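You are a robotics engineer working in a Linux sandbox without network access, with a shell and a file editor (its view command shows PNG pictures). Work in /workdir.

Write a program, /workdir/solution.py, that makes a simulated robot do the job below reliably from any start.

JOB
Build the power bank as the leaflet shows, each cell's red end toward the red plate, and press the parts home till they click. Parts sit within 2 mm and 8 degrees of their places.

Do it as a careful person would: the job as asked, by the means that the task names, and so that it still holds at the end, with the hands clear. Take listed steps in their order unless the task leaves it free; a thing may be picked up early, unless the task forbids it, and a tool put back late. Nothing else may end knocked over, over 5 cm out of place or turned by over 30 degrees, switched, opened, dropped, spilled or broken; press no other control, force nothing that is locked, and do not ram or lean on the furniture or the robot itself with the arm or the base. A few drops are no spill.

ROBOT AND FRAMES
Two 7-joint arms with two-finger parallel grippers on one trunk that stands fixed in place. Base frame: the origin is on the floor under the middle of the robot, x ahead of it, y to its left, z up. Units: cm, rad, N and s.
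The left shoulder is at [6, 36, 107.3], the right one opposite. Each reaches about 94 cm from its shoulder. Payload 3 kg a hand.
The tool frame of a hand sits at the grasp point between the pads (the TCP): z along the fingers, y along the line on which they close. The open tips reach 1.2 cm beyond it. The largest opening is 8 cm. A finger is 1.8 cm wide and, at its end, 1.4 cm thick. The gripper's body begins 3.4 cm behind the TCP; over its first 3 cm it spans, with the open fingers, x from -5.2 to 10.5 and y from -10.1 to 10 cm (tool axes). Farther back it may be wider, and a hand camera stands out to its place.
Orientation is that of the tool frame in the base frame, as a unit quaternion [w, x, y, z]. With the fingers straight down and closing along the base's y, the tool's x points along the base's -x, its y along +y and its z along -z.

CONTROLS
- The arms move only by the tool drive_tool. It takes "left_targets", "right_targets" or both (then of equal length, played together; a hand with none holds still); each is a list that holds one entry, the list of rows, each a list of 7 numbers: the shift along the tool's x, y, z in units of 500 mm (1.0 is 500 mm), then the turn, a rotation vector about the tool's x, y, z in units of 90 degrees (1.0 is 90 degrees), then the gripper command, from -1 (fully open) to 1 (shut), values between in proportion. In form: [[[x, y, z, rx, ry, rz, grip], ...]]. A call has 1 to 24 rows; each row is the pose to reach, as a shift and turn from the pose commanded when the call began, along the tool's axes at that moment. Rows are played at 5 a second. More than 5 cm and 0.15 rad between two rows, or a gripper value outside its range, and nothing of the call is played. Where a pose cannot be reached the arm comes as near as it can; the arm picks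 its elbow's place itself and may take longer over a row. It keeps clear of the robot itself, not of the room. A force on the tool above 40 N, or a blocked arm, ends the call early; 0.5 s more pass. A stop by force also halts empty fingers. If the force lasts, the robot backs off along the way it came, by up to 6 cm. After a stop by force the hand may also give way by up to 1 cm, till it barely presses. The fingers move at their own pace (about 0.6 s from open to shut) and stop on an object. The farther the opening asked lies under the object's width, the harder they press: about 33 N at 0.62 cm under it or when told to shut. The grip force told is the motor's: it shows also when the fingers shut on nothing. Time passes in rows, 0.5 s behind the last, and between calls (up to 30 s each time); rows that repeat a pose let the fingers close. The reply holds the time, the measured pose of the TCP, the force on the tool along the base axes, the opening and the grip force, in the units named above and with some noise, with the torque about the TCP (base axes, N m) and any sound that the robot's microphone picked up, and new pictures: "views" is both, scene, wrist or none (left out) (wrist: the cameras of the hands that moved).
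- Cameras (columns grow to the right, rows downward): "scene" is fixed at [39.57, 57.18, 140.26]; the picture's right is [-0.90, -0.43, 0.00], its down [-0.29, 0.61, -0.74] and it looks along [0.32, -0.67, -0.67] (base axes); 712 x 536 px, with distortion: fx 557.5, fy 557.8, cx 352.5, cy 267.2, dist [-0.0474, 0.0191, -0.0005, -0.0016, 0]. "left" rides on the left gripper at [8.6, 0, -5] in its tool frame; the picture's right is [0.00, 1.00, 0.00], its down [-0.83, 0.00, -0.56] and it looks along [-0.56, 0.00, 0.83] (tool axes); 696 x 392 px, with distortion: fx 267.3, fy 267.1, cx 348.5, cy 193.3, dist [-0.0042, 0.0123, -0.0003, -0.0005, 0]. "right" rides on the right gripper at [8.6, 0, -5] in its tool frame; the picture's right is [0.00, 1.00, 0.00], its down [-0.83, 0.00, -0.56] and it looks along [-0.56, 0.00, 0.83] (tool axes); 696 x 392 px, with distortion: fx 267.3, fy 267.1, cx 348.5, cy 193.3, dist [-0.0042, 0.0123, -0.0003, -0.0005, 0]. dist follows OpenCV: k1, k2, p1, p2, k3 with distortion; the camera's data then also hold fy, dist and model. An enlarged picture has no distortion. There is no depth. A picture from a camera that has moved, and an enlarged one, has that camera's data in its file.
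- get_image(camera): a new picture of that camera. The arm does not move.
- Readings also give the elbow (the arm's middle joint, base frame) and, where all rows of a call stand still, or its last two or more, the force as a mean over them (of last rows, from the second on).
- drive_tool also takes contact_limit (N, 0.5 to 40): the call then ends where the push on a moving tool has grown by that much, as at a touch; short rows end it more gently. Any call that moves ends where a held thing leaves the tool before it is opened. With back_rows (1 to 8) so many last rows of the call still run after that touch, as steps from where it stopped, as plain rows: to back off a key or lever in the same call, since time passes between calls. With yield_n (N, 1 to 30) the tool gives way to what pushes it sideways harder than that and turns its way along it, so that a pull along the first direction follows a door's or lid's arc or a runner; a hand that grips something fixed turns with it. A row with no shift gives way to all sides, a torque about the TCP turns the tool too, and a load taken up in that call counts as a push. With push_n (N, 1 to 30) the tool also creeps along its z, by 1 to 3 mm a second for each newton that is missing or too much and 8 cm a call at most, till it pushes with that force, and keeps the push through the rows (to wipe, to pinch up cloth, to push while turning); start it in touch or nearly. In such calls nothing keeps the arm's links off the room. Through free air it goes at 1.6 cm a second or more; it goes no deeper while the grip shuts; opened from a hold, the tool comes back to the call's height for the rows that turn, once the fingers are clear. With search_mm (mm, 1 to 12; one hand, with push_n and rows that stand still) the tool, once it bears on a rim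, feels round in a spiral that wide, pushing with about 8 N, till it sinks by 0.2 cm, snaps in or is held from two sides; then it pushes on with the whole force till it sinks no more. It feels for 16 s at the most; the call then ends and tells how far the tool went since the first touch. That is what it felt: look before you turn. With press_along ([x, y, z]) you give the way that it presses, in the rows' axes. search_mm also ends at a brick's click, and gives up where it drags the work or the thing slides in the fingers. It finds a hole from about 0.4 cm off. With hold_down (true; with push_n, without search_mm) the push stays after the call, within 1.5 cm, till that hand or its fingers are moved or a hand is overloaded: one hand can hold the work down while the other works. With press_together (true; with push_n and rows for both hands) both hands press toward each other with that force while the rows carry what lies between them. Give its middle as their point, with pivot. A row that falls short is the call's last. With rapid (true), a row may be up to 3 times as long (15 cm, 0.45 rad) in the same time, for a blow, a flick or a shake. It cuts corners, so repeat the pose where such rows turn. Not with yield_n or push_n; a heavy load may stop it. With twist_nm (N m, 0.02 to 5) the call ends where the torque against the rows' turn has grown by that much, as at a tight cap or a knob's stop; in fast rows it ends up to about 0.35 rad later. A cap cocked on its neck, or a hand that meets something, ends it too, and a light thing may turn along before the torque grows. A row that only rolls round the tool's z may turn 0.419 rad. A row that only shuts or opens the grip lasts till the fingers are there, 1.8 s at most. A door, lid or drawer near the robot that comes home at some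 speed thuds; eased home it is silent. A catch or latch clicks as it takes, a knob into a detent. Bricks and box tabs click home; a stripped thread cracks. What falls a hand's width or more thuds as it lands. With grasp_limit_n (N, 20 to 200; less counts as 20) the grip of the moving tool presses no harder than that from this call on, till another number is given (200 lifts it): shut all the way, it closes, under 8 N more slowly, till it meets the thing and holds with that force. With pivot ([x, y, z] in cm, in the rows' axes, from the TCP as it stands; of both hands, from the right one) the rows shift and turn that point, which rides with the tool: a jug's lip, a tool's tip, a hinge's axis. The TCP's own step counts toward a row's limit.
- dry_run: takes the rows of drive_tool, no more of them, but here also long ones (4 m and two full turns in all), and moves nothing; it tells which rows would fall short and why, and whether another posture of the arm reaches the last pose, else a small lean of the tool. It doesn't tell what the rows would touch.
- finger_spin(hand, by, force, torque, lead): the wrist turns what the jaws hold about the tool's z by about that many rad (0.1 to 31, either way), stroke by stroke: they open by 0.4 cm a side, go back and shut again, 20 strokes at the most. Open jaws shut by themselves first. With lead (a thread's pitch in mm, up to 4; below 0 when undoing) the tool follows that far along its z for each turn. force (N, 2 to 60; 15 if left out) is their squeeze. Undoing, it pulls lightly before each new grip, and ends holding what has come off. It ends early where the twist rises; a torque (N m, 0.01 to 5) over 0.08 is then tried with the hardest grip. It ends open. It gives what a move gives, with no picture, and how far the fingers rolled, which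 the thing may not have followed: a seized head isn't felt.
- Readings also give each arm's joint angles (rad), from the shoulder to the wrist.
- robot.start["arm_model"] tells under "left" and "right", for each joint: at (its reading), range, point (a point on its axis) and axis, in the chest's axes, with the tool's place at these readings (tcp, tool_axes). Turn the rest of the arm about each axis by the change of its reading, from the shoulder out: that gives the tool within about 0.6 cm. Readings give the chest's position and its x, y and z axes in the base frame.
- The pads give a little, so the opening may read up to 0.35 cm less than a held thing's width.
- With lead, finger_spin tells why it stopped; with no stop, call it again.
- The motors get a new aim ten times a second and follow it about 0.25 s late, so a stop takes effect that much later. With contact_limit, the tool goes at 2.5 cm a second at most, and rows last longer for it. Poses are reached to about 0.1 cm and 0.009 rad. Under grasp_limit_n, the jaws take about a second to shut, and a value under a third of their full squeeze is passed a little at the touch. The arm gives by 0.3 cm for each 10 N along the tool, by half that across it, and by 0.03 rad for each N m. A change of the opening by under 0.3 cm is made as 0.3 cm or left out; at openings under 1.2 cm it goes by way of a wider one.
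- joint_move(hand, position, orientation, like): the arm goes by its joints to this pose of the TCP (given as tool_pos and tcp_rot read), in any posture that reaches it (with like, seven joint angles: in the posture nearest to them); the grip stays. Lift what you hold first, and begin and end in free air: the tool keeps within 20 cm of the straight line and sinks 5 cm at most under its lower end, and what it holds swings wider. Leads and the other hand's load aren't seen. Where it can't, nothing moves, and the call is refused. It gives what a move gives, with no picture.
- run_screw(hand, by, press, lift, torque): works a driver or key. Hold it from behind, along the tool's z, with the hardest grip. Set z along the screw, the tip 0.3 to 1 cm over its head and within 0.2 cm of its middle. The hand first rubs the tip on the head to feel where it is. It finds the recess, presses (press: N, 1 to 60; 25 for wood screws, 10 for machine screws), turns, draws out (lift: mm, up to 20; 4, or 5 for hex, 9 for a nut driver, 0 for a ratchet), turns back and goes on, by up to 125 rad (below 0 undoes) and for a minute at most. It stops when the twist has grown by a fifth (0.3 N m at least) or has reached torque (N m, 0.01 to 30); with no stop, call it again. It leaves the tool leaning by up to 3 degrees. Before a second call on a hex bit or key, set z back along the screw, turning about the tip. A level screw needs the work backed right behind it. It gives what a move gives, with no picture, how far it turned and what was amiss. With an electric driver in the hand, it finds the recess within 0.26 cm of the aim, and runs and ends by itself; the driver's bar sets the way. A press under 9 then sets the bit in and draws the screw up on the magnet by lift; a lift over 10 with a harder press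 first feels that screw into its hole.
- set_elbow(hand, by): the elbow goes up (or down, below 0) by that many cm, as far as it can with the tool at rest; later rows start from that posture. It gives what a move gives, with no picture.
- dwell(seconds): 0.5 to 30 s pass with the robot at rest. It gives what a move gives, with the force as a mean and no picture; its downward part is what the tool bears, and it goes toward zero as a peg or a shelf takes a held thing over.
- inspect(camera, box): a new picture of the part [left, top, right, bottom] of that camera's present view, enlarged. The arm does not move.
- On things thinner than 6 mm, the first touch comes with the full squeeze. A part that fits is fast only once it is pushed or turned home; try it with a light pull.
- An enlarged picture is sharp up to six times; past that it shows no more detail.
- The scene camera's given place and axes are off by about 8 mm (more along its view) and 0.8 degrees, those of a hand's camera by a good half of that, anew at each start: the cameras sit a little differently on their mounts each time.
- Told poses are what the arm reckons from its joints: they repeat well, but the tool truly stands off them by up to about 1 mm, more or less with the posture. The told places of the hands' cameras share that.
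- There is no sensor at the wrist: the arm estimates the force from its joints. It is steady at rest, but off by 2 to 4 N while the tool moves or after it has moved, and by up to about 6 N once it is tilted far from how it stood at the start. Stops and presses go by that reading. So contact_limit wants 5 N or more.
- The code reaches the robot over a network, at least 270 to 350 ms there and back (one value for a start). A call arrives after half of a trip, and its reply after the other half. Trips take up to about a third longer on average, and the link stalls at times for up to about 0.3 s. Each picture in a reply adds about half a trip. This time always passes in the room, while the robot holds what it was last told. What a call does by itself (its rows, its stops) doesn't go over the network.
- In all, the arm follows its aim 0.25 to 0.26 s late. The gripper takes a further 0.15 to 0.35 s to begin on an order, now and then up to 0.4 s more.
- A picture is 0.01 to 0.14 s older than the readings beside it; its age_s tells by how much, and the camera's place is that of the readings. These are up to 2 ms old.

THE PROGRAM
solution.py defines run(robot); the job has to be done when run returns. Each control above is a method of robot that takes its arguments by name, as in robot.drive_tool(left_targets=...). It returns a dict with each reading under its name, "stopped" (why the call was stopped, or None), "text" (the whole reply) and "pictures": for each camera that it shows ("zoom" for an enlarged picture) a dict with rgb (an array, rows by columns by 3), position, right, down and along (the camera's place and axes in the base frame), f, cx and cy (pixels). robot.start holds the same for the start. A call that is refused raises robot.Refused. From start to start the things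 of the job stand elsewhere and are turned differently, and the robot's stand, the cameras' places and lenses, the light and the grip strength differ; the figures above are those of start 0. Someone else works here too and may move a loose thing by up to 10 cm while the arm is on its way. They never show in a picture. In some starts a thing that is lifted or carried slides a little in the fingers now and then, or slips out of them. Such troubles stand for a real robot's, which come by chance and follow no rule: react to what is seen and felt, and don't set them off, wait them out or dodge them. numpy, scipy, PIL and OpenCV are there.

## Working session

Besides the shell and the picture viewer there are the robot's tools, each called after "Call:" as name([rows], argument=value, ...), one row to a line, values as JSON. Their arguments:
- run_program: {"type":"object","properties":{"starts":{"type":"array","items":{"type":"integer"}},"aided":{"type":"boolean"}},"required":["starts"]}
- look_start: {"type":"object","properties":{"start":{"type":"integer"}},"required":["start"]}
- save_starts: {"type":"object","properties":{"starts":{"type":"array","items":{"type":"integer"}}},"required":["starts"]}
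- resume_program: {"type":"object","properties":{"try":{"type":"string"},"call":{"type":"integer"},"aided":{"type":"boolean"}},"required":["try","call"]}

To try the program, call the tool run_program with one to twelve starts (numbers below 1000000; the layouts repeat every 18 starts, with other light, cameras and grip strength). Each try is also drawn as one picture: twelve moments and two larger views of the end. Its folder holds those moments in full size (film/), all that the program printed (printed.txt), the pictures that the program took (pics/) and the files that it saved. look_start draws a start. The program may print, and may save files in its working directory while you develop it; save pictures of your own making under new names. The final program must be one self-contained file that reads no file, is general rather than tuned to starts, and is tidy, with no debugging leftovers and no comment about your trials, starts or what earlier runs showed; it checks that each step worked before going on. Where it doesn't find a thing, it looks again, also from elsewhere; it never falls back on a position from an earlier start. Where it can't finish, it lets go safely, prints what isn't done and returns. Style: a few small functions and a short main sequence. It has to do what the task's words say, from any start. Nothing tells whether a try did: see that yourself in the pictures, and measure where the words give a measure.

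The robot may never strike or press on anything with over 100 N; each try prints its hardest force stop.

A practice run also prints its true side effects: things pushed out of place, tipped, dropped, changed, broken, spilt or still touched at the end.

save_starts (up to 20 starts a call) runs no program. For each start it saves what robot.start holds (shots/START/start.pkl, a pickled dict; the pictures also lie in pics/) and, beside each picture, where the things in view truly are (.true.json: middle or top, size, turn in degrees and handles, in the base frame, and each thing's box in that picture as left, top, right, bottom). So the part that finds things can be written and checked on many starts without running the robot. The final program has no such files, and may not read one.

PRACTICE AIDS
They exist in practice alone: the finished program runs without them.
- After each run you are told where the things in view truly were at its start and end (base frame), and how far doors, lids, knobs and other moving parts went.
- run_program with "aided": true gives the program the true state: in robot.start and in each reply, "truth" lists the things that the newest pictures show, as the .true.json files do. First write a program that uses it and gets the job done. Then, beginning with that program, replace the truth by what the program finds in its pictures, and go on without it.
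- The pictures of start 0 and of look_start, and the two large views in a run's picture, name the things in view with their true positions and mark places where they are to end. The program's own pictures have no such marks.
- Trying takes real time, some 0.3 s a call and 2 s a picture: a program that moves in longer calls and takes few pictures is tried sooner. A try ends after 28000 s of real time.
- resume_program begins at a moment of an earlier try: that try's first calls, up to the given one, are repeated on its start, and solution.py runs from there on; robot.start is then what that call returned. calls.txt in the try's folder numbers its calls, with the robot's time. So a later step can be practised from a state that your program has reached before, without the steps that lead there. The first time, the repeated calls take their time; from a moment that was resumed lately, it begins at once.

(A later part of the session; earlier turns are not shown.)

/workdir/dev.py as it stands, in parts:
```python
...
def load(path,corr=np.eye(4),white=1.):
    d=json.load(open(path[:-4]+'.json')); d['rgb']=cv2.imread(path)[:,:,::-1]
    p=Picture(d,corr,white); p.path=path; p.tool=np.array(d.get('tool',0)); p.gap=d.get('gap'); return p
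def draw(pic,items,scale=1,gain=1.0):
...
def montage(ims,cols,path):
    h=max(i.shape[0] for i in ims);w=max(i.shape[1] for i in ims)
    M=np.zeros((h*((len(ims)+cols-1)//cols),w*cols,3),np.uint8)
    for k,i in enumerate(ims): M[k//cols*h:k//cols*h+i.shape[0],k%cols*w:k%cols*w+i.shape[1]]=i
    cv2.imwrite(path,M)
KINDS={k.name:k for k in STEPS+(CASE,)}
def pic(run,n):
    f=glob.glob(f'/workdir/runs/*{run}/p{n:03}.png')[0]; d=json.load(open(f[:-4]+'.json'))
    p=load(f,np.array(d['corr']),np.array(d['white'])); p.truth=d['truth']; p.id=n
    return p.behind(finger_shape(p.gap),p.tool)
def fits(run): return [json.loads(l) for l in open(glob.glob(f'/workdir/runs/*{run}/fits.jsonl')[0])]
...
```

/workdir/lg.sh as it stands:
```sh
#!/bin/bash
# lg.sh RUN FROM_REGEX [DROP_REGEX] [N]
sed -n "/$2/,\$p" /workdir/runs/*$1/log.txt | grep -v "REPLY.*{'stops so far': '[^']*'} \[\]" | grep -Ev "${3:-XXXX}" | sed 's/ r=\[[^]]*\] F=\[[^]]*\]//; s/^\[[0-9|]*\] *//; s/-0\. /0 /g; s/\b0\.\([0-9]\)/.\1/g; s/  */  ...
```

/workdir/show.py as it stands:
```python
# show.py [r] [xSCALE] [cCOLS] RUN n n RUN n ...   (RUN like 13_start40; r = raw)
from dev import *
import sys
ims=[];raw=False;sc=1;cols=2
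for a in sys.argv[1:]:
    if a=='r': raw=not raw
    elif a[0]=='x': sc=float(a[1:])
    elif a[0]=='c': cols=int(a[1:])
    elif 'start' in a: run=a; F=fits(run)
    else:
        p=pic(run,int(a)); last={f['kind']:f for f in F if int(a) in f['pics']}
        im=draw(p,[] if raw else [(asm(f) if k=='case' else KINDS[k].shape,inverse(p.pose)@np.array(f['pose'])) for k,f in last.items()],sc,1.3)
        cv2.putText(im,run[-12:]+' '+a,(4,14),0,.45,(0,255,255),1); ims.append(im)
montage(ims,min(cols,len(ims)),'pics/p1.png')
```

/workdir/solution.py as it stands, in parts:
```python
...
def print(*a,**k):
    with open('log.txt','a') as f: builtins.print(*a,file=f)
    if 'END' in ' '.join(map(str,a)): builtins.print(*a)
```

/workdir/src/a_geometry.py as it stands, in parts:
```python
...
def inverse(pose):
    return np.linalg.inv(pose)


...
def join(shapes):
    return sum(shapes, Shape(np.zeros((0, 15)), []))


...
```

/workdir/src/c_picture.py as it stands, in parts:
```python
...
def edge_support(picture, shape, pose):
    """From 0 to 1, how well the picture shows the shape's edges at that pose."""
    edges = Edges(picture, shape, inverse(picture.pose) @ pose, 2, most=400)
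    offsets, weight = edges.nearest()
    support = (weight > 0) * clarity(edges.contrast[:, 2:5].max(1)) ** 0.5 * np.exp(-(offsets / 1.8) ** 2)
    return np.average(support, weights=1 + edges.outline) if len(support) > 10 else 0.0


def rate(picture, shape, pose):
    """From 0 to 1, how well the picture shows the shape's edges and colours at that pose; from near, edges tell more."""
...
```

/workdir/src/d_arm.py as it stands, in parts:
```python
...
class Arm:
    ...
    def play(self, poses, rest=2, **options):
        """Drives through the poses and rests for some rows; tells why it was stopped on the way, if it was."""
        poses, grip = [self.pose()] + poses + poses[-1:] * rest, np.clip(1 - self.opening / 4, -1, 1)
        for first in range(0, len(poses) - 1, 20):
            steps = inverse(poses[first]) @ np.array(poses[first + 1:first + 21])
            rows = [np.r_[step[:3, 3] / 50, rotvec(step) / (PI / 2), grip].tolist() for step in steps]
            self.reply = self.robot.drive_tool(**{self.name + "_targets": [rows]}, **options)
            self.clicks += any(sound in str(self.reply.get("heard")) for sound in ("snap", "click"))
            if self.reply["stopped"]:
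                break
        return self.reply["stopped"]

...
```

Call:
run_program(starts=[128,129,130,131,132,133,134,135], aided=true)

```text
start 128: the program ran to its end; ended at 1887 s after 766 calls; force stops 0; side effects: none; picture: runs/028_start128/film.png
truly, at the start (base frame, cm): power bank case middle [59.7, -0.3, 74.4], turned 103.0 degrees; minus plate middle [68.5, 24.0, 75.3], turned -84.0 degrees; plus plate middle [68.9, 19.8, 75.3], turned -84.0 degrees; minus plate middle [69.3, 15.7, 75.3], turned -84.0 degrees; cell cradle middle [77.4, -3.0, 74.5], turned -75.0 degrees; lithium cell middle [49.3, 33.1, 74.9], turned 72.0 degrees; lithium cell middle [61.2, 31.9, 74.9], turned -41.0 degrees; cell cradle middle [51.5, 1.8, 74.5], turned 6.0 degrees; lithium cell middle [60.7, 24.6, 75.3], turned -25.0 degrees; lithium cell middle [47.9, 9.0, 75.1], turned 63.0 degrees; control board middle [60.1, -18.9, 75.6], turned -83.0 degrees; cell clamp middle [77.2, 7.6, 74.5], turned 21.0 degrees; cell clamp middle [70.4, -0.5, 74.5], turned -147.0 degrees; charge meter middle [67.5, -6.1, 74.6], turned 13.0 degrees; switch block middle [79.0, -23.6, 74.5], turned -165.0 degrees; power bank lid middle [49.4, -13.9, 74.9], turned -75.0 degrees
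truly, at the end (base frame, cm): power bank case middle [59.8, -0.3, 74.4], turned 104.0 degrees; minus plate middle [58.7, 4.6, 75.1], turned -76.0 degrees; plus plate middle [60.2, -2.1, 75.1], turned 103.0 degrees; minus plate middle [61.8, -8.7, 75.1], turned 104.0 degrees; cell cradle middle [59.4, 1.2, 74.7], turned -76.0 degrees; lithium cell middle [58.4, 0.9, 75.2], turned -76.0 degrees; lithium cell middle [62.1, -5.2, 75.2], turned 103.0 degrees; cell cradle middle [61.1, -5.4, 74.7], turned 104.0 degrees; lithium cell middle [60.4, 1.5, 75.2], turned -76.0 degrees; lithium cell middle [60.0, -5.7, 75.2], turned 104.0 degrees; control board middle [58.1, 6.7, 74.7], turned 104.0 degrees; cell clamp middle [61.0, -5.4, 75.8], turned -77.0 degrees; cell clamp middle [59.4, 1.3, 75.8], turned -76.0 degrees; charge meter middle [57.7, 5.9, 75.4], turned 104.0 degrees; switch block middle [59.6, 6.3, 75.4], turned 104.0 degrees; power bank lid middle [59.8, -0.3, 75.7], turned 104.0 degrees
[1887|2047] END fitted 17 MB 457

start 129: the program ran to its end; ended at 1816 s after 755 calls; force stops 0; side effects: none; picture: runs/028_start129/film.png
truly, at the start (base frame, cm): power bank case middle [55.4, 0.8, 74.7], turned -109.0 degrees; minus plate middle [64.7, 26.4, 75.7], turned -95.0 degrees; plus plate middle [64.4, 22.2, 75.7], turned -95.0 degrees; minus plate middle [64.0, 18.0, 75.7], turned -95.0 degrees; cell cradle middle [77.8, 27.2, 74.9], turned 158.0 degrees; lithium cell middle [42.6, 29.8, 75.6], turned 100.0 degrees; lithium cell middle [48.1, 14.6, 75.5], turned 75.0 degrees; cell cradle middle [45.4, 5.7, 74.9], turned 45.0 degrees; lithium cell middle [63.8, 33.5, 75.2], turned 25.0 degrees; lithium cell middle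 [68.0, 7.2, 75.2], turned 86.0 degrees; control board middle [48.1, -15.1, 76.0], turned -95.0 degrees; cell clamp middle [57.3, 35.8, 74.9], turned -6.0 degrees; cell clamp middle [64.6, -4.1, 74.9], turned -74.0 degrees; charge meter middle [63.7, -17.3, 75.4], turned 8.0 degrees; switch block middle [60.6, -23.6, 75.2], turned 178.0 degrees; power bank lid middle [39.4, -11.1, 75.2], turned -91.0 degrees
truly, at the end (base frame, cm): power bank case middle [55.4, 0.7, 74.7], turned -109.0 degrees; minus plate middle [53.8, -4.0, 75.5], turned -109.0 degrees; plus plate middle [56.0, 2.5, 75.5], turned -109.0 degrees; minus plate middle [58.3, 8.9, 75.5], turned -109.0 degrees; cell cradle middle [57.1, 5.7, 75.1], turned 71.0 degrees; lithium cell middle [56.1, 6.1, 75.6], turned -109.0 degrees; lithium cell middle [55.9, -1.1, 75.6], turned 71.0 degrees; cell cradle middle [54.9, -0.8, 75.1], turned 71.0 degrees; lithium cell middle [53.9, -0.4, 75.6], turned 70.0 degrees; lithium cell middle [58.2, 5.3, 75.6], turned -109.0 degrees; control board middle [53.1, -6.1, 75.1], turned -109.0 degrees; cell clamp middle [57.1, 5.7, 76.2], turned -109.0 degrees; cell clamp middle [54.9, -0.8, 76.2], turned -109.0 degrees; charge meter middle [53.9, -5.6, 75.8], turned -108.0 degrees; switch block middle [52.1, -5.0, 75.8], turned 71.0 degrees; power bank lid middle [55.4, 0.7, 76.0], turned -109.0 degrees
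[1816|1962] END fitted 17 MB 453

start 130: the program ran to its end; ended at 943 s after 455 calls; force stops 0; side effects: none; picture: runs/028_start130/film.png
truly, at the start (base frame, cm): power bank case middle [56.2, 4.3, 75.1], turned 3.0 degrees; minus plate middle [57.3, 22.3, 76.1], turned -86.0 degrees; plus plate middle [57.7, 18.1, 76.1], turned -86.0 degrees; minus plate middle [58.0, 13.9, 76.1], turned -86.0 degrees; cell cradle middle [52.7, -7.2, 75.2], turned -114.0 degrees; lithium cell middle [31.3, 20.1, 75.9], turned 43.0 degrees; lithium cell middle [54.8, 32.5, 75.6], turned 94.0 degrees; cell cradle middle [43.7, -12.4, 75.2], turned -61.0 degrees; lithium cell middle [36.5, 12.6, 76.0], turned 3.0 degrees; lithium cell middle [52.0, 23.4, 76.0], turned -73.0 degrees; control board middle [48.4, -21.3, 76.4], turned -83.0 degrees; cell clamp middle [39.9, -5.1, 75.3], turned -24.0 degrees; cell clamp middle [59.6, -6.5, 75.3], turned 43.0 degrees; charge meter middle [64.6, -7.1, 75.4], turned 97.0 degrees; switch block middle [43.4, 3.7, 75.2], turned 84.0 degrees; power bank lid middle [36.8, -19.3, 75.6], turned -83.0 degrees
truly, at the end (base frame, cm): power bank case middle [56.1, 3.6, 75.1], turned 4.0 degrees; minus plate middle [61.1, 3.9, 75.9], turned 4.0 degrees; plus plate middle [54.3, 3.5, 75.9], turned -176.0 degrees; minus plate middle [47.4, 3.1, 75.9], turned -176.0 degrees; cell cradle middle [50.8, 3.3, 75.4], turned -176.0 degrees; lithium cell middle [31.3, 20.1, 75.9], turned 43.0 degrees; lithium cell middle [54.8, 32.5, 75.6], turned 94.0 degrees; cell cradle middle [57.7, 3.7, 75.4], turned -176.0 degrees; lithium cell middle [36.5, 12.6, 76.0], turned 3.0 degrees; lithium cell middle [52.0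, 23.4, 76.0], turned -73.0 degrees; control board middle [48.4, -21.3, 76.4], turned -83.0 degrees; cell clamp middle [39.9, -5.1, 75.3], turned -24.0 degrees; cell clamp middle [59.6, -6.5, 75.3], turned 43.0 degrees; charge meter middle [64.6, -7.1, 75.4], turned 97.0 degrees; switch block middle [43.4, 3.7, 75.2], turned 84.0 degrees; power bank lid middle [36.8, -19.3, 75.6], turned -83.0 degrees
[942|1024] END fitted 4 MB 454

start 131: the program ran to its end; ended at 1743 s after 756 calls; force stops 0; side effects: none; picture: runs/028_start131/film.png
truly, at the start (base frame, cm): power bank case middle [62.3, 3.0, 73.7], turned -86.0 degrees; minus plate middle [68.0, 26.9, 74.6], turned -87.0 degrees; plus plate middle [68.2, 22.8, 74.6], turned -87.0 degrees; minus plate middle [68.5, 18.6, 74.6], turned -87.0 degrees; cell cradle middle [52.3, 3.4, 73.8], turned -35.0 degrees; lithium cell middle [72.6, 11.9, 74.2], turned 49.0 degrees; lithium cell middle [55.1, 17.2, 74.6], turned -32.0 degrees; cell cradle middle [54.7, -6.2, 73.8], turned -32.0 degrees; lithium cell middle [66.2, 37.2, 74.2], turned -53.0 degrees; lithium cell middle [48.4, 28.0, 74.6], turned 109.0 degrees; control board middle [60.6, -14.1, 74.9], turned -83.0 degrees; cell clamp middle [75.2, -4.7, 73.9], turned 105.0 degrees; cell clamp middle [69.7, 3.5, 73.9], turned 49.0 degrees; charge meter middle [59.9, -8.5, 73.9], turned 78.0 degrees; switch block middle [76.1, 3.2, 73.8], turned -79.0 degrees; power bank lid middle [46.4, -16.0, 74.2], turned -87.0 degrees
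truly, at the end (base frame, cm): power bank case middle [61.9, 3.0, 73.7], turned -87.0 degrees; minus plate middle [62.2, -2.0, 74.4], turned -87.0 degrees; plus plate middle [61.7, 4.8, 74.4], turned -87.0 degrees; minus plate middle [61.4, 11.7, 74.4], turned -87.0 degrees; cell cradle middle [61.6, 8.2, 74.0], turned -87.0 degrees; lithium cell middle [60.5, 8.2, 74.5], turned -86.0 degrees; lithium cell middle [63.1, 1.5, 74.6], turned 93.0 degrees; cell cradle middle [61.9, 1.4, 74.0], turned -87.0 degrees; lithium cell middle [60.9, 1.3, 74.6], turned 93.0 degrees; lithium cell middle [62.7, 8.3, 74.5], turned -86.0 degrees; control board middle [62.3, -4.1, 74.0], turned -87.0 degrees; cell clamp middle [62.0, 1.4, 75.1], turned 93.0 degrees; cell clamp middle [61.6, 8.2, 75.1], turned 94.0 degrees; charge meter middle [62.8, -3.4, 74.8], turned 92.0 degrees; power bank lid middle [61.9, 3.0, 75.0], turned -87.0 degrees; meter window middle [62.9, -3.4, 76.0], turned -86.0 degrees
[1742|1901] END fitted 17 MB 457

start 132: the program ran to its end; ended at 1927 s after 782 calls; force stops 0; side effects: none; picture: runs/028_start132/film.png
truly, at the start (base frame, cm): power bank case middle [58.9, 1.7, 74.2], turned -89.0 degrees; minus plate middle [67.7, 26.1, 75.1], turned -86.0 degrees; plus plate middle [68.0, 21.9, 75.1], turned -86.0 degrees; minus plate middle [68.2, 17.7, 75.1], turned -86.0 degrees; cell cradle middle [46.6, 6.0, 74.3], turned -90.0 degrees; lithium cell middle [44.5, 26.2, 75.1], turned 96.0 degrees; lithium cell middle [57.1, 36.7, 74.7], turned -15.0 degrees; cell cradle middle [70.2, 8.6, 74.3], turned 167.0 degrees; lithium cell middle [67.6, 36.8, 74.7], turned 6.0 degrees; lithium cell middle [53.6, 30.9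, 74.7], turned -31.0 degrees; control board middle [57.9, -14.3, 75.4], turned -88.0 degrees; cell clamp middle [71.3, -1.9, 74.3], turned 96.0 degrees; cell clamp middle [66.9, 2.9, 74.3], turned -90.0 degrees; charge meter middle [71.2, -3.8, 74.9], turned -83.0 degrees; switch block middle [52.6, 6.4, 74.3], turned 6.0 degrees; power bank lid middle [46.4, -12.7, 74.7], turned -80.0 degrees
truly, at the end (base frame, cm): power bank case middle [58.7, 1.7, 74.2], turned -88.0 degrees; minus plate middle [58.8, -3.3, 74.9], turned -88.0 degrees; plus plate middle [58.6, 3.5, 74.9], turned -88.0 degrees; minus plate middle [58.4, 10.4, 74.9], turned -88.0 degrees; lithium cell middle [59.8, 0.1, 75.0], turned 92.0 degrees; cell cradle middle [58.7, 0.1, 74.5], turned 92.0 degrees; lithium cell middle [57.6, 0.1, 75.0], turned 92.0 degrees; lithium cell middle [57.4, 7.0, 75.0], turned -89.0 degrees; control board middle [58.9, -5.4, 74.5], turned -88.0 degrees; cell clamp middle [58.5, 7.0, 75.6], turned 87.0 degrees; cell clamp middle [58.7, 0.1, 75.6], turned -88.0 degrees; charge meter middle [59.4, -4.7, 75.2], turned -86.0 degrees; switch block middle [57.5, -4.8, 75.2], turned 92.0 degrees; power bank lid middle [58.7, 1.7, 75.5], turned -88.0 degrees; meter window middle [59.5, -4.7, 76.4], turned -90.0 degrees; button cap middle [57.3, -4.8, 76.5], turned -86.0 degrees
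[1926|2083] END fitted 17 MB 401

start 133: the program ran to its end; ended at 1757 s after 745 calls; force stops 0; side effects: none; picture: runs/028_start133/film.png
truly, at the start (base frame, cm): power bank case middle [60.5, -6.1, 74.4], turned -95.0 degrees; minus plate middle [67.5, 18.1, 75.3], turned -92.0 degrees; plus plate middle [67.4, 13.9, 75.3], turned -92.0 degrees; minus plate middle [67.3, 9.8, 75.3], turned -92.0 degrees; cell cradle middle [51.2, -1.4, 74.5], turned 83.0 degrees; lithium cell middle [63.9, 24.6, 74.9], turned -150.0 degrees; lithium cell middle [70.4, 1.1, 74.9], turned 147.0 degrees; cell cradle middle [67.5, -6.5, 74.5], turned -110.0 degrees; lithium cell middle [56.5, 25.5, 74.9], turned 4.0 degrees; lithium cell middle [47.6, 14.8, 75.3], turned 153.0 degrees; control board middle [55.5, -23.1, 75.6], turned -100.0 degrees; cell clamp middle [74.0, -9.0, 74.6], turned 95.0 degrees; cell clamp middle [74.5, -15.8, 74.6], turned 158.0 degrees; charge meter middle [56.5, -1.1, 74.6], turned -91.0 degrees; switch block middle [58.2, -30.5, 74.9], turned -29.0 degrees; power bank lid middle [45.2, -14.7, 74.9], turned -82.0 degrees
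truly, at the end (base frame, cm): power bank case middle [60.6, -6.3, 74.4], turned -97.0 degrees; minus plate middle [60.0, -11.4, 75.1], turned -97.0 degrees; plus plate middle [60.8, -4.6, 75.1], turned -98.0 degrees; minus plate middle [61.7, 2.3, 75.1], turned -97.0 degrees; cell cradle middle [61.2, -1.2, 74.7], turned 83.0 degrees; lithium cell middle [60.1, -1.1, 75.2], turned -98.0 degrees; lithium cell middle [59.3, -7.8, 75.3], turned 82.0 degrees; cell cradle middle [60.4, -7.9, 74.7], turned -97.0 degrees; lithium cell middle [62.3, -1.4, 75.3], turned -98.0 degrees; lithium cell middle [61.4, -8.1, 75.3], turned 83.0 degrees; cell clamp middle [60.4, -7.9, 75.8], turned 83.0 degrees; cell clamp middle [61.2, -1.2, 75.8], turned -97.0 degrees; charge meter middle [60.3, -12.9, 75.5], turned 83.0 degrees; power bank lid middle [60.6, -6.3, 75.7], turned -97.0 degrees; meter window middle [60.5, -12.9, 76.7], turned -97.0 degrees; button cap middle [58.3, -12.6, 76.7], turned -59.0 degrees
[1757|1911] END fitted 17 MB 452

start 134: the program ran to its end; ended at 1790 s after 741 calls; force stops 0; side effects: none; picture: runs/028_start134/film.png
truly, at the start (base frame, cm): power bank case middle [52.5, 10.9, 74.0], turned -93.0 degrees; minus plate middle [57.7, 34.1, 75.0], turned -88.0 degrees; plus plate middle [57.9, 30.0, 75.0], turned -88.0 degrees; minus plate middle [58.0, 25.8, 75.0], turned -88.0 degrees; cell cradle middle [63.0, 3.6, 74.1], turned 0.0 degrees; lithium cell middle [60.4, 43.1, 74.5], turned 7.0 degrees; lithium cell middle [64.2, 18.2, 74.5], turned -123.0 degrees; cell cradle middle [41.9, 7.5, 74.1], turned -91.0 degrees; lithium cell middle [51.8, 45.8, 74.5], turned -78.0 degrees; lithium cell middle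 [36.0, 16.6, 74.5], turned 146.0 degrees; control board middle [50.5, -5.0, 75.3], turned -86.0 degrees; cell clamp middle [67.9, 6.9, 74.2], turned 169.0 degrees; cell clamp middle [61.2, 11.0, 74.2], turned -64.0 degrees; charge meter middle [54.3, -16.2, 74.3], turned -94.0 degrees; switch block middle [40.6, 7.4, 74.6], turned 0.0 degrees; power bank lid middle [37.6, -6.8, 74.5], turned -96.0 degrees
truly, at the end (base frame, cm): power bank case middle [52.5, 11.1, 74.0], turned -93.0 degrees; minus plate middle [52.2, 6.1, 74.8], turned -93.0 degrees; plus plate middle [52.6, 12.9, 74.8], turned -93.0 degrees; minus plate middle [52.9, 19.7, 74.8], turned -93.0 degrees; cell cradle middle [52.8, 16.4, 74.3], turned 87.0 degrees; lithium cell middle [53.8, 16.3, 74.9], turned -93.0 degrees; lithium cell middle [51.4, 9.6, 74.9], turned 87.0 degrees; cell cradle middle [52.4, 9.5, 74.3], turned -93.0 degrees; lithium cell middle [51.7, 16.4, 74.9], turned -93.0 degrees; control board middle [52.1, 4.0, 74.4], turned -93.0 degrees; cell clamp middle [52.8, 16.3, 75.5], turned 84.0 degrees; cell clamp middle [52.4, 9.5, 75.5], turned -92.0 degrees; switch block middle [50.9, 4.7, 75.1], turned -93.0 degrees; power bank lid middle [52.5, 11.1, 75.3], turned -93.0 degrees; meter window middle [52.9, 4.6, 76.3], turned -91.0 degrees; button cap middle [50.7, 4.7, 76.4], turned -80.0 degrees
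[1790|1970] END fitted 17 MB 401

start 135: the program ran to its end; ended at 1684 s after 704 calls; force stops 0; side effects: none; picture: runs/028_start135/film.png
truly, at the start (base frame, cm): power bank case middle [60.4, -14.7, 75.3], turned -95.0 degrees; minus plate middle [71.8, 10.2, 76.3], turned -95.0 degrees; plus plate middle [71.4, 6.0, 76.3], turned -95.0 degrees; minus plate middle [71.1, 1.9, 76.3], turned -95.0 degrees; cell cradle middle [53.6, -4.6, 75.5], turned 128.0 degrees; lithium cell middle [70.8, 17.8, 75.8], turned -63.0 degrees; lithium cell middle [55.4, 22.4, 75.8], turned 64.0 degrees; cell cradle middle [72.0, -18.1, 75.5], turned 90.0 degrees; lithium cell middle [80.5, 12.6, 75.8], turned 63.0 degrees; lithium cell middle [61.2, 16.0, 76.0], turned 106.0 degrees; control board middle [56.8, -31.3, 76.6], turned -92.0 degrees; cell clamp middle [69.4, -6.0, 75.5], turned -11.0 degrees; cell clamp middle [51.8, -13.2, 75.5], turned -110.0 degrees; charge meter middle [69.9, -12.7, 75.6], turned 86.0 degrees; switch block middle [73.9, -10.8, 75.4], turned 135.0 degrees; power bank lid middle [46.5, -27.0, 75.8], turned -109.0 degrees
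truly, at the end (base frame, cm): power bank case middle [60.4, -15.0, 75.3], turned -94.0 degrees; minus plate middle [60.0, -20.0, 76.1], turned -94.0 degrees; plus plate middle [60.5, -13.2, 76.1], turned -94.0 degrees; minus plate middle [61.0, -6.4, 76.1], turned -94.0 degrees; cell cradle middle [60.2, -16.6, 75.7], turned 86.0 degrees; lithium cell middle [61.9, -9.9, 76.2], turned -95.0 degrees; lithium cell middle [59.8, -9.8, 76.2], turned -94.0 degrees; cell cradle middle [60.8, -9.8, 75.7], turned 86.0 degrees; lithium cell middle [59.1, -16.6, 76.2], turned 85.0 degrees; lithium cell middle [61.3, -16.7, 76.2], turned 86.0 degrees; cell clamp middle [60.8, -9.8, 76.8], turned 85.0 degrees; cell clamp middle [60.3, -16.6, 76.8], turned -95.0 degrees; charge meter middle [60.5, -21.5, 76.4], turned 85.0 degrees; switch block middle [58.6, -21.4, 76.4], turned -96.0 degrees; power bank lid middle [60.4, -15.0, 76.6], turned -94.0 degrees; meter window middle [60.6, -21.6, 77.6], turned -94.0 degrees
[1684|1840] END fitted 17 MB 470
```

```bash
cd /workdir; python3 an.py 028_ 2>&1 | cut -c1-260 | head -120
```

```text
028_start128 
  plus4#199: held p47 d.01 r0 e.20; 
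  cell8#345: pick p73 s.01 d.1; !!cell is not where it was; 
  swit12#527: >swi.97; held p116 d.02 r0 e.24; held p117 d.14 r6 e.37; OFFSET inf p[119]; 
  mete13#604: >met.97; held p135 d.06 r1 e.22; 
  lid14#657: OFFSET .16 p[149]; 
  wind16#729: [1887|2047] END fitted 17 MB 457
028_start129 
  minu3#168: OFFSET .17 p[42]; 
  cell6#276: pick p59 s.01 d.1; !!cell is not where it was; 
  clam9#416: held p88 d.16 r0 e.25; held p89 d.04 r0 e.20; 
  swit12#525: >swi.00; >swi.97; 
  mete13#594: >met.87; 
  wind16#717: [1816|1962] END fitted 17 MB 453
028_start130 
  plus4#198: track p48 s.23 d.0; !!case is not where it was; 
  plus4#256: examine p54 s.00 d.0; examine p56 s.43 d1.2; examine p58 s.40 d2.0; !!no plus plate was found; 
  plus4#292: examine p64 s.40 d2.0; examine p66 s.46 d2.3; >plu.00; pick@.45; !!something is in way of plus plate; 
  plus4#328: examine p73 s.00 d.0; examine p75 s.40 d2.1; examine p77 s.42 d.7; !!no plus plate was found; 
  plus4#364: examine p83 s.45 d2.2; examine p85 s.00 d.0; !!left arm fell short; !!left arm fell short; 
  plus4#402: examine p92 s.00 d.0; examine p94 s.43 d2.0; examine p96 s.41 d2.0; !!no plus plate was found; 
  plus4#438: examine p102 s.38 d1.1; examine p104 s.31 d.8; examine p106 s.00 d.0; !!no plus plate was found; !!1 x plus plate, 4 x cell, 2 x clamp, 1 x board, 1 x switch, 1 x meter, 1 x ; [942|1024] END fitted 4 MB 454
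028_start131 
  minu2#131: OFFSET .18 p[35]; 
  swit12#486: >swi.00; >swi.97; pick@1.18; !!something is in way of switch; 
  swit12#535: >swi.97; 
  mete13#589: >met.97; 
  wind16#718: seated p160 s.60 d.13 r5; OFFSET .16 p[161]; [1742|1901] END fitted 17 MB 457
028_start132 
  minu3#159: lower@.52; 
  plus4#195: held p46 d.02 r0 e.21; held p47 d.06 r0 e.28; lower@.33; 
  swit12#485: >swi.97; seated p111 s.85 d.08 r6; 
  mete13#570: >met.00; >met.97; 
  butt15#675: OFFSET .27 p[152]; OFFSET .27 p[156]; 
  wind16#744: [1926|2083] END fitted 17 MB 401
028_start133 
  crad1#92: pick p24 s.03 d.1; !!cradle is not where it was; 
  minu3#195: lower@.61; 
  swit12#513: >swi.97; 
  mete13#564: >met.00; >met.97; 
  wind16#707: [1757|1911] END fitted 17 MB 452
028_start134 
  swit12#498: seated p111 s.74 d.06 r10; seated p115 s.67 d.06 r9; 
  mete13#584: >met.97; 
  wind16#706: [1790|1970] END fitted 17 MB 401
028_start135 
  plus4#193: lower@.61; 
  cell6#274: held p60 d.22 r0 e.20; 
  swit12#490: >swi.97; 
  mete13#544: >met.97; 
  wind16#668: [1684|1840] END fitted 17 MB 470
```

```bash
cd /workdir; ./lg.sh 28_start130 "PART plus" "NOTHING" 50 | cut -c1-420; grep -n "REPLY" runs/028_start130/log.txt | cut -c1-250
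```

```text
PART plus plate 4 call 198
examine(.80) up=[0. 0 1.] plus plate p[43, 44] s=.88 dw=[.02 -.04 .16] r=[.1 -.5 0] true_err=[-.04 .06 -.01]
plan plus plate at [57.66 18.16 76.09] left cost=1.7 w=.24 g=[0 0 1.65] pitch=[0 -0.] drop=.0 goal=[54.54 4.18 75.83] up=1.00 (.2s)
pick plus plate p[45] s=.85 dw=[-.04 .01 0.] r=[0 .2 0] true_err=[-.08 .07 -.01]
feel pick #206 from [-.06 -.01 1.76] end [.01 .03 0.] gap=.87
held plus plate p[46] s=.80 dw=[.02 0. 0.] r=[.1 0. -.1] true_err=[.04 .08 .05]
track case p[46] s=.82 dw=[-.03 -.01 0] r=[0. -.1 0.] true_err=[0. .06 -.01]
held plus plate p[47] s=.82 dw=[-.01 -.02 0.] r=[0. -.1 .2] true_err=[.03 .03 .05]
track case p[47] s=.81 dw=[-.02 0 0] r=[0. 0 -0.] true_err=[-.02 .05 -.01]
feel lower #218 from [.01 -.01 .91] end [-.04 .01 .07] gap=.13
feel press_home #223 from [-.02 .02 1.44] end [-.05 -.02 .03] gap=.0
feel press_home #224 from [-.05 -.02 1.23] end [.07 .01 .78] gap=.0
press #228 F=[9.9, 19.2, 24.0, 3.5] moved [-.12 -.04 -.02]
track case p[48] s=.23 dw=[0. 0. 0.] r=[0. 0 -0.] true_err=[.2 .66 -.01]
Trying again: the case is not where it was
SURVEY p 53 level 74.7 case [56.03 3.54 75.1] lid .91@37,-19 | cell .87@55,33 .85@52,23 .79@36,13 .31@31,20 | cradle .42@42,-23 | board .79@48,-21 .30@62,-6 | clamp .94@6
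PART plus plate 4 call 256
examine(.55) up=[0. 0. 1.] plus plate p[54, 55] s=.00 dw=[0. 0. 0.] r=[.4 -.1 -94.1] 
examine(.50) up=[-1. .01 0] plus plate p[56, 57] s=.43 dw=[-.42 .7 .85] r=[-.4 .2 .2] 
examine(.48) up=[-1. 0 0.] plus plate p[58, 59] s=.40 dw=[-1.57 .91 .8] r=[90.2 0 -.3] 
Trying again: no plus plate was found
SURVEY p 63 level 74.7 case [56.04 3.54 75.1] lid .89@37,-19 | cell .91@55,33 .86@52,23 .85@31,20 .77@36,13 | cradle .42@42,-23 | board .77@48,-21 .36@70,43 | clamp .93@4
PART plus plate 4 call 292
examine(.52) up=[-1. 0 -.01] plus plate p[64, 65] s=.40 dw=[1.3 -1.3 .69] r=[-89.8 0. -.4] 
examine(.47) up=[-1. 0 0.] plus plate p[66, 67] s=.46 dw=[1.47 -1.66 .42] r=[89.7 0 -.1] 
plan plus plate at [72.31 39.41 75.21] none (.1s)
plan plus plate at [72.31 39.41 75.21] left cost=23.7 w=4.26 g=[-1.08 0. 0] pitch=[0 -0.] drop=.1 goal=[44.25 -12.25 74.82] up=.00 (.5s)
pick plus plate p[68] s=.52 dw=[.05 0 -.01] r=[.1 .1 .1] 
feel pick #305 from [-.04 0 1.78] end [-.01 -.06 .45] gap=4.9
Trying again: something is in the way of the plus plate
SURVEY p 72 level 74.7 case [56.05 3.51 75.1] lid .75@37,-20 | cell .89@31,20 .88@55,33 .82@52,24 .75@36,13 | cradle .42@42,-23 | board .78@48,-21 .34@62,42 | clamp .92@6
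PART plus plate 4 call 328
examine(.47) up=[0. 0. 1.] plus plate p[73, 74] s=.00 dw=[0. 0. 0.] r=[.4 -.1 -94.1] 
examine(.42) up=[-1. 0. -0.] plus plate p[75, 76] s=.40 dw=[1.43 -1.44 .49] r=[-90. .1 .1] 
examine(.38) up=[-1. -.01 0] plus plate p[77, 78] s=.42 dw=[-.27 -.32 .53] r=[-.2 .1 -.5] 
Trying again: no plus plate was found
SURVEY p 82 level 74.7 case [56.02 3.53 75.1] lid .91@37,-19 | cell .87@55,33 .83@52,24 .81@36,13 | cradle .42@42,-23 | board .78@48,-21 .36@62,-6 | clamp .97@60,-7 .93@4
PART plus plate 4 call 364
examine(.45) up=[-1. .01 0.] plus plate p[83, 84] s=.45 dw=[-1.36 -1.65 .64] r=[-89.6 .2 .5] 
examine(.42) up=[0. 0. 1.] plus plate p[85, 86] s=.00 dw=[0. 0. 0.] r=[.4 -.1 -94.1] 
Trying again: the left arm fell short
Trying again: the left arm fell short
SURVEY p 91 level 74.7 case [56.01 3.55 75.1] lid .82@37,-19 | cell .93@55,33 .89@31,20 .86@52,23 .78@36,13 | cradle .42@42,-23 | board .77@48,-21 | clamp .93@40,-5 .91@6
PART plus plate 4 call 402
examine(.40) up=[0. 0. 1.] plus plate p[92, 93] s=.00 dw=[0. 0. 0.] r=[.4 -.1 -94.1] 
examine(.39) up=[-1. 0. 0.] plus plate p[94, 95] s=.43 dw=[-1.63 1.02 .58] r=[92.6 -.1 0.] 
examine(.37) up=[-1. -.01 0] plus plate p[96, 97] s=.41 dw=[1.32 -1.31 .66] r=[-89.4 -.2 -.5] 
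Trying again: no plus plate was found
SURVEY p 101 level 74.7 case [56.03 3.55 75.1] lid .89@37,-19 | cell .88@55,33 .82@52,23 .80@36,13 | cradle .42@42,-23 | board .78@48,-21 .34@62,-6 | clamp .96@60,-7 .92@
PART plus plate 4 call 438
```

```bash
cd /workdir; grep SURVEY runs/028_start130/log.txt | grep -o "plus plate[^|]*"; sed -n '/^21[5-9] /p;/^22[0-9] /p;/^23[0-2] /p' runs/028_start130/q.txt | sed 's/drive_tool//; s/, / /g' | cut -d']' -f3-; awk '$1>=364 && $1<=385' runs/028_start130/q.txt | sed 's/drive_tool//; s/, / /g'; python3 show.py r x0.6 c3 28_start130 47 48 49 66 67 68
```

```text
plus plate 0.80@58,18 
plus plate 0.55@58,18 0.50@72,38 
plus plate 0.52@62,37 0.47@71,41 
plus plate 0.47@58,18 0.42@62,37 
plus plate 0.45@63,40 0.42@58,18 
plus plate 0.40@58,18 0.39@63,36 
plus plate 0.43@66,40 0.41@68,37 
 [54.53 4.13 78.37] [0.001 0.693 0.721 -0.002] 449.9
 [54.52 4.23 78.28] [0.005 0.69 0.724 -0.004] 451.8
 [54.52 4.16 78.39] [0.001 0.693 0.721 -0.002] 453.6
 [54.47 4.18 77.55] [0.001 0.69 0.724 -0.002] 456.2
 [54.48 4.16 77.44] [0.001 0.69 0.724 -0.002] 458.4
 [54.45 4.11 80.46] [0.001 0.69 0.724 -0.002] 460.3
 [54.58 4.22 80.0] [-0.001 0.69 0.724 0.004] 463.3
 [54.48 4.19 79.91] [0.001 0.69 0.724 -0.002] 465.1
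 [54.45 4.15 78.5] [0.001 0.69 0.724 -0.002] 467.6
 [54.57 4.18 78.05] [0.002 0.693 0.721 0.001] 470.5
 [54.47 4.15 78.01] [0.005 0.693 0.721 0.003] 472.3
 [54.45 4.14 77.99] [0.004 0.693 0.721 0.002] 474.1
 [54.44 4.13 77.96] [0.005 0.693 0.721 0.003] 476.0
 [54.45 4.14 78.03] [0.0 0.692 0.722 0.001] 477.4
 [54.46 4.17 80.98] [0.0 0.693 0.721 0.001] 479.2
 [54.38 5.29 84.85] [0.001 0.668 0.744 0.001] 482.3
 [53.46 4.09 84.95] [-0.001 -0.056 0.998 0.002] 487.0
365  right [-0.508 -0.712 0.115 2.735 0.086 1.121 -0.463] [-6.19 -28.09 136.61] [36.19 -48.16 106.4] [-0.002 -0.003 1.0 0.002] 754.3
366  left [-0.302 0.421 0.213 2.18 -0.178 0.553 0.026] [25.9 40.41 132.8] [61.82 40.55 83.77] [0.0 0.009 1.0 0.003] 757.9
368  left [-0.047 0.426 -0.01 2.154 0.007 0.564 1.288] [26.6 37.09 132.69] [62.64 39.31 83.81] [-0.001 -0.625 0.78 0.001] 762.5
370  left [0.222 0.351 0.124 2.248 -0.089 0.545 1.363] [23.8 30.89 134.2] [57.05 17.29 85.0] [0.003 -0.456 0.89 0.0] 768.4
372  left [-0.073 0.36 0.386 2.267 -0.243 0.557 0.068] [24.4 34.2 134.2] [56.67 18.69 85.0] [-0.002 0.213 0.977 -0.002] 773.1
374  left [-0.358 0.993 0.15 1.272 -0.141 0.538 -0.049] [35.38 45.69 117.8] [84.74 55.5 83.46] [0.174 -0.068 0.982 0.012] 778.2
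376  left [-0.017 1.126 -0.25 0.988 -0.089 0.824 1.065] [37.91 38.59 113.71] [86.83 52.53 84.07] [0.16 -0.521 0.835 0.084] 782.7
377  left [-0.019 1.126 -0.25 0.99 -0.089 0.824 1.065] [37.91 38.59 113.71] [86.83 52.53 84.07] [0.16 -0.521 0.835 0.084] 784.2
378  right [-0.508 -0.712 0.117 2.733 0.084 1.122 -0.461] [-6.09 -28.2 136.59] [36.11 -48.18 106.42] [-0.002 -0.003 1.0 0.001] 786.3
379  left [0.176 0.042 0.129 2.019 0.133 1.511 0.283] [15.2 33.29 138.52] [49.78 19.35 105.43] [-0.223 -0.005 0.975 -0.001] 791.0
380  left [0.176 0.042 0.129 2.019 0.133 1.511 0.283] [15.2 33.29 138.52] [49.78 19.35 105.43] [-0.223 -0.005 0.975 -0.001] 792.4
381  right [-0.506 -0.712 0.115 2.735 0.084 1.122 -0.461] [-6.21 -28.2 136.6] [36.16 -48.16 106.42] [-0.003 -0.003 1.0 0.001] 794.6
382  left [0.148 -0.035 0.101 2.126 0.106 1.459 0.218] [12.91 34.1 139.2] [48.61 23.01 104.82] [-0.208 -0.002 0.978 0.0] 796.8
```

View /workdir/pics/p1.png

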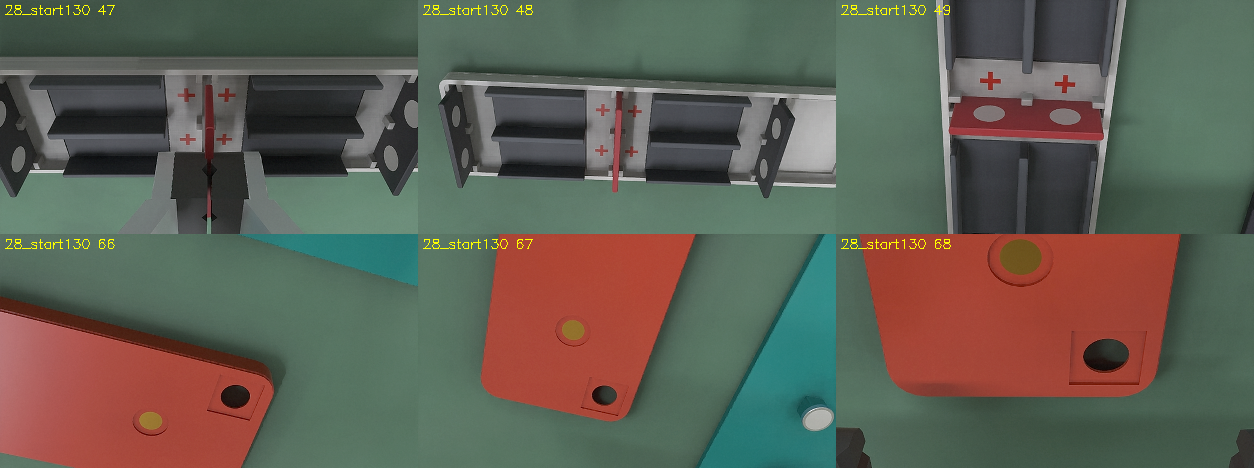

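```bash
cd /workdir; cat > t_sc.py <<'E'
from dev import *
T,F,S={},{},{}
for r in sorted(glob.glob('runs/0[2-9][0-9]_*')):
    if not os.path.exists(r+'/fits.jsonl'): continue
    for f in fits(r[5:]):
        if f['tag'].startswith('examine') or f['tag']=='seated':
            d=json.load(open(f"{r}/p{f['pics'][-1]:03}.json")); P=np.array(f['pose'])[:3,3]
            if not d['truth']: continue
            ok=any(np.linalg.norm(np.array(t['centre'])-P)<.5 and f['kind'].split()[0] in t['name'] for t in d['truth'])
            (S if f['tag']=='seated' else T if ok else F).setdefault(f['kind'],[]).append((round(f['score'],2),f"{r[6:8]}_{r[14:]}:{f['pics'][0]}"))
for k in T:
    p=lambda v:' '.join(f'{a}({b})' for a,b in v)
    print(k,len(T[k]),'true',p(sorted(T[k])[:4]),'\n    FALSE',p(sorted(F.get(k,[]))[::-1][:4]),'\n    seated',p(sorted(S.get(k,[]))[:4]))
E
python3 t_sc.py
```

```text
cradle 65 true 0.78(20_101:22) 0.78(20_85:25) 0.78(22_101:22) 0.79(20_104:25) 
    FALSE  
    seated 0.78(20_104:23) 0.8(24_106:27) 0.8(24_108:34) 0.81(20_104:30)
minus plate 61 true 0.36(20_105:91) 0.47(24_108:43) 0.5(20_105:36) 0.53(20_93:36) 
    FALSE 0.65(20_105:44) 0.6(20_105:78) 0.57(20_105:65) 0.56(20_105:70) 
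    seated 0.65(20_105:34) 0.72(20_100:41) 0.75(20_100:34) 0.75(28_131:34)
plus plate 31 true 0.47(20_104:46) 0.56(20_85:46) 0.6(28_132:43) 0.62(20_93:43) 
    FALSE 0.46(28_130:66) 0.45(28_130:83) 0.43(28_130:94) 0.43(28_130:56) 
    seated 0.54(20_94:52) 0.74(20_100:48) 0.78(20_93:48) 0.79(20_92:48)
cell 117 true 0.8(22_104:74) 0.81(22_104:81) 0.83(22_108:109) 0.84(20_100:71) 
    FALSE  
    seated 0.81(20_93:62) 0.82(22_104:86) 0.82(28_129:83) 0.83(20_95:69)
clamp 50 true 0.68(24_85:90) 0.7(24_85:81) 0.71(20_85:90) 0.75(20_85:81) 
    FALSE  
    seated 0.7(22_104:104) 0.74(22_104:102) 0.76(20_78:99) 0.76(20_93:85)
board 25 true 0.67(20_93:96) 0.7(20_94:107) 0.7(22_104:106) 0.73(20_99:96) 
    FALSE  
    seated 0.64(22_104:111) 0.65(22_107:104) 0.67(22_105:108) 0.7(20_93:101)
switch 78 true 0.65(24_85:117) 0.67(20_104:15) 0.68(22_104:15) 0.68(22_105:117) 
    FALSE  
    seated 0.46(24_85:115) 0.48(24_106:146) 0.66(28_134:124) 0.67(28_134:115)
meter 80 true 0.68(22_108:182) 0.68(22_108:188) 0.69(22_108:176) 0.7(22_108:212) 
    FALSE 0.58(22_108:205) 0.52(22_108:198) 0.37(22_108:84) 0.28(22_108:82) 
    seated 0.46(24_106:183) 0.52(22_104:162) 0.53(24_106:185) 0.54(20_93:129)
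lid 28 true 0.64(22_104:166) 0.74(24_106:187) 0.77(24_106:194) 0.78(22_105:176) 
    FALSE  
    seated 0.51(20_93:138) 0.57(20_85:141) 0.59(20_99:132) 0.6(20_78:142)
```

```bash
cd /workdir; cat show.py; cat t_exa.py; cat > t_v.py <<'E'
from dev import *
ims=[]
for run,n in (('20_start104',46),('28_start132',43),('24_start108',43)):
    f=[f for f in fits(run) if f['pics'][0]==n and f['tag'].startswith('exa')][0]
    for m in f['pics']:
        p=pic(run,m); k=KINDS[f['kind']]; T=np.array(f['pose']); print(run,m,rate(p,k.shape,T),edge_support(p,k.shape,T))
        ims.append(cv2.resize(draw(p,[(k.shape,inverse(p.pose)@T)],1,1.3),(600,336)))
montage(ims,2,'pics/p1.png')
E
python3 t_v.py
```

```text
# show.py [r] [xSCALE] [cCOLS] RUN n n RUN n ...   (RUN like 13_start40; r = raw)
from dev import *
import sys
ims=[];raw=False;sc=1;cols=2
for a in sys.argv[1:]:
    if a=='r': raw=not raw
    elif a[0]=='x': sc=float(a[1:])
    elif a[0]=='c': cols=int(a[1:])
    elif 'start' in a: run=a; F=fits(run)
    else:
        p=pic(run,int(a)); last={f['kind']:f for f in F if int(a) in f['pics']}
        im=draw(p,[] if raw else [(asm(f) if k=='case' else KINDS[k].shape,inverse(p.pose)@np.array(f['pose'])) for k,f in last.items()],sc,1.3)
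        cv2.putText(im,run[-12:]+' '+a,(4,14),0,.45,(0,255,255),1); ims.append(im)
montage(ims,min(cols,len(ims)),'pics/p1.png')
# replays examine on logged pictures: t_exa.py KINDWORD RUNGLOB...
from dev import *
from multiprocessing import Pool
import sys,re
def one(a):
    run,f,lv=a; P=[pic(run,n) for n in f['pics']]; k=KINDS[f['kind']]; t=Thing(k,np.array(f['before']))
    b=Bench.__new__(Bench); b.level=lv; b.look=lambda _:P; b.case=Thing(CASE,np.array(f['case'])); b.fitted=[(KINDS[k],np.array(s)) for k,s in f['fitted']]; b.candidates={k:[t]}; b.tried=[]
    examine(b,t); c=[x['centre'] for x in P[1].truth if k.name.split()[0] in x['name'] and np.linalg.norm(x['centre']-t.place)<1]
    return f"{run[-6:].replace('tart','')}:{P[0].id}",t.score,np.linalg.norm(t.place-c[0]) if c else np.nan,np.degrees(np.arccos(abs(t.pose[2,:3]).max())),match(P,k,t.pose@turn(PI*Y),LEVEL).score,t.pose[:3,2]@np.array(f['pose'])[:3,2]
J=[]
for g in sys.argv[2:]:
    for r in sorted(glob.glob(f'runs/{g}*')):
        run=r.split('/')[-1][1:]; lv=float(re.search(r'level (\S+)',open(r+'/log.txt').read())[1])
        J+=[(run,f,lv) for f in fits(run) if f['tag'].startswith('examine') and sys.argv[1] in f['kind']]
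with Pool(2) as p: R=p.map(one,J)
s,e,t,fl,same=np.array([r[1:] for r in R]).T
if 'meter' in sys.argv[1]: print('margin',' '.join(f'{r[0]}={r[1]-r[4]:.2f}' for r in sorted(R,key=lambda r:r[1]-r[4])[:9]),'changed',(same<0).sum())
print(len(R),'score',np.percentile(s,[0,10,50]),'err',np.nanpercentile(e,[50,90,100]),'tilt',np.percentile(t,[50,90,100]))
print(' '.join(f'{r[0]}={r[1]:.2f}/{r[2]:.2f}' for r in sorted(R,key=lambda r:r[1]) if r[1]<.55 and (r[2]==r[2] or 'plate' not in sys.argv[1])))
20_start104 46 0.6602714785782592 0.6602715141547323
20_start104 47 0.1657960781153125 0.2110131946788782
28_start132 43 0.6032905791797024 0.603290629376503
28_start132 44 0.5869367745295041 0.6132175567617156
24_start108 43 0.495608255610701 0.49560828231485876
24_start108 44 0.4502837913930156 0.45028382885888446
```

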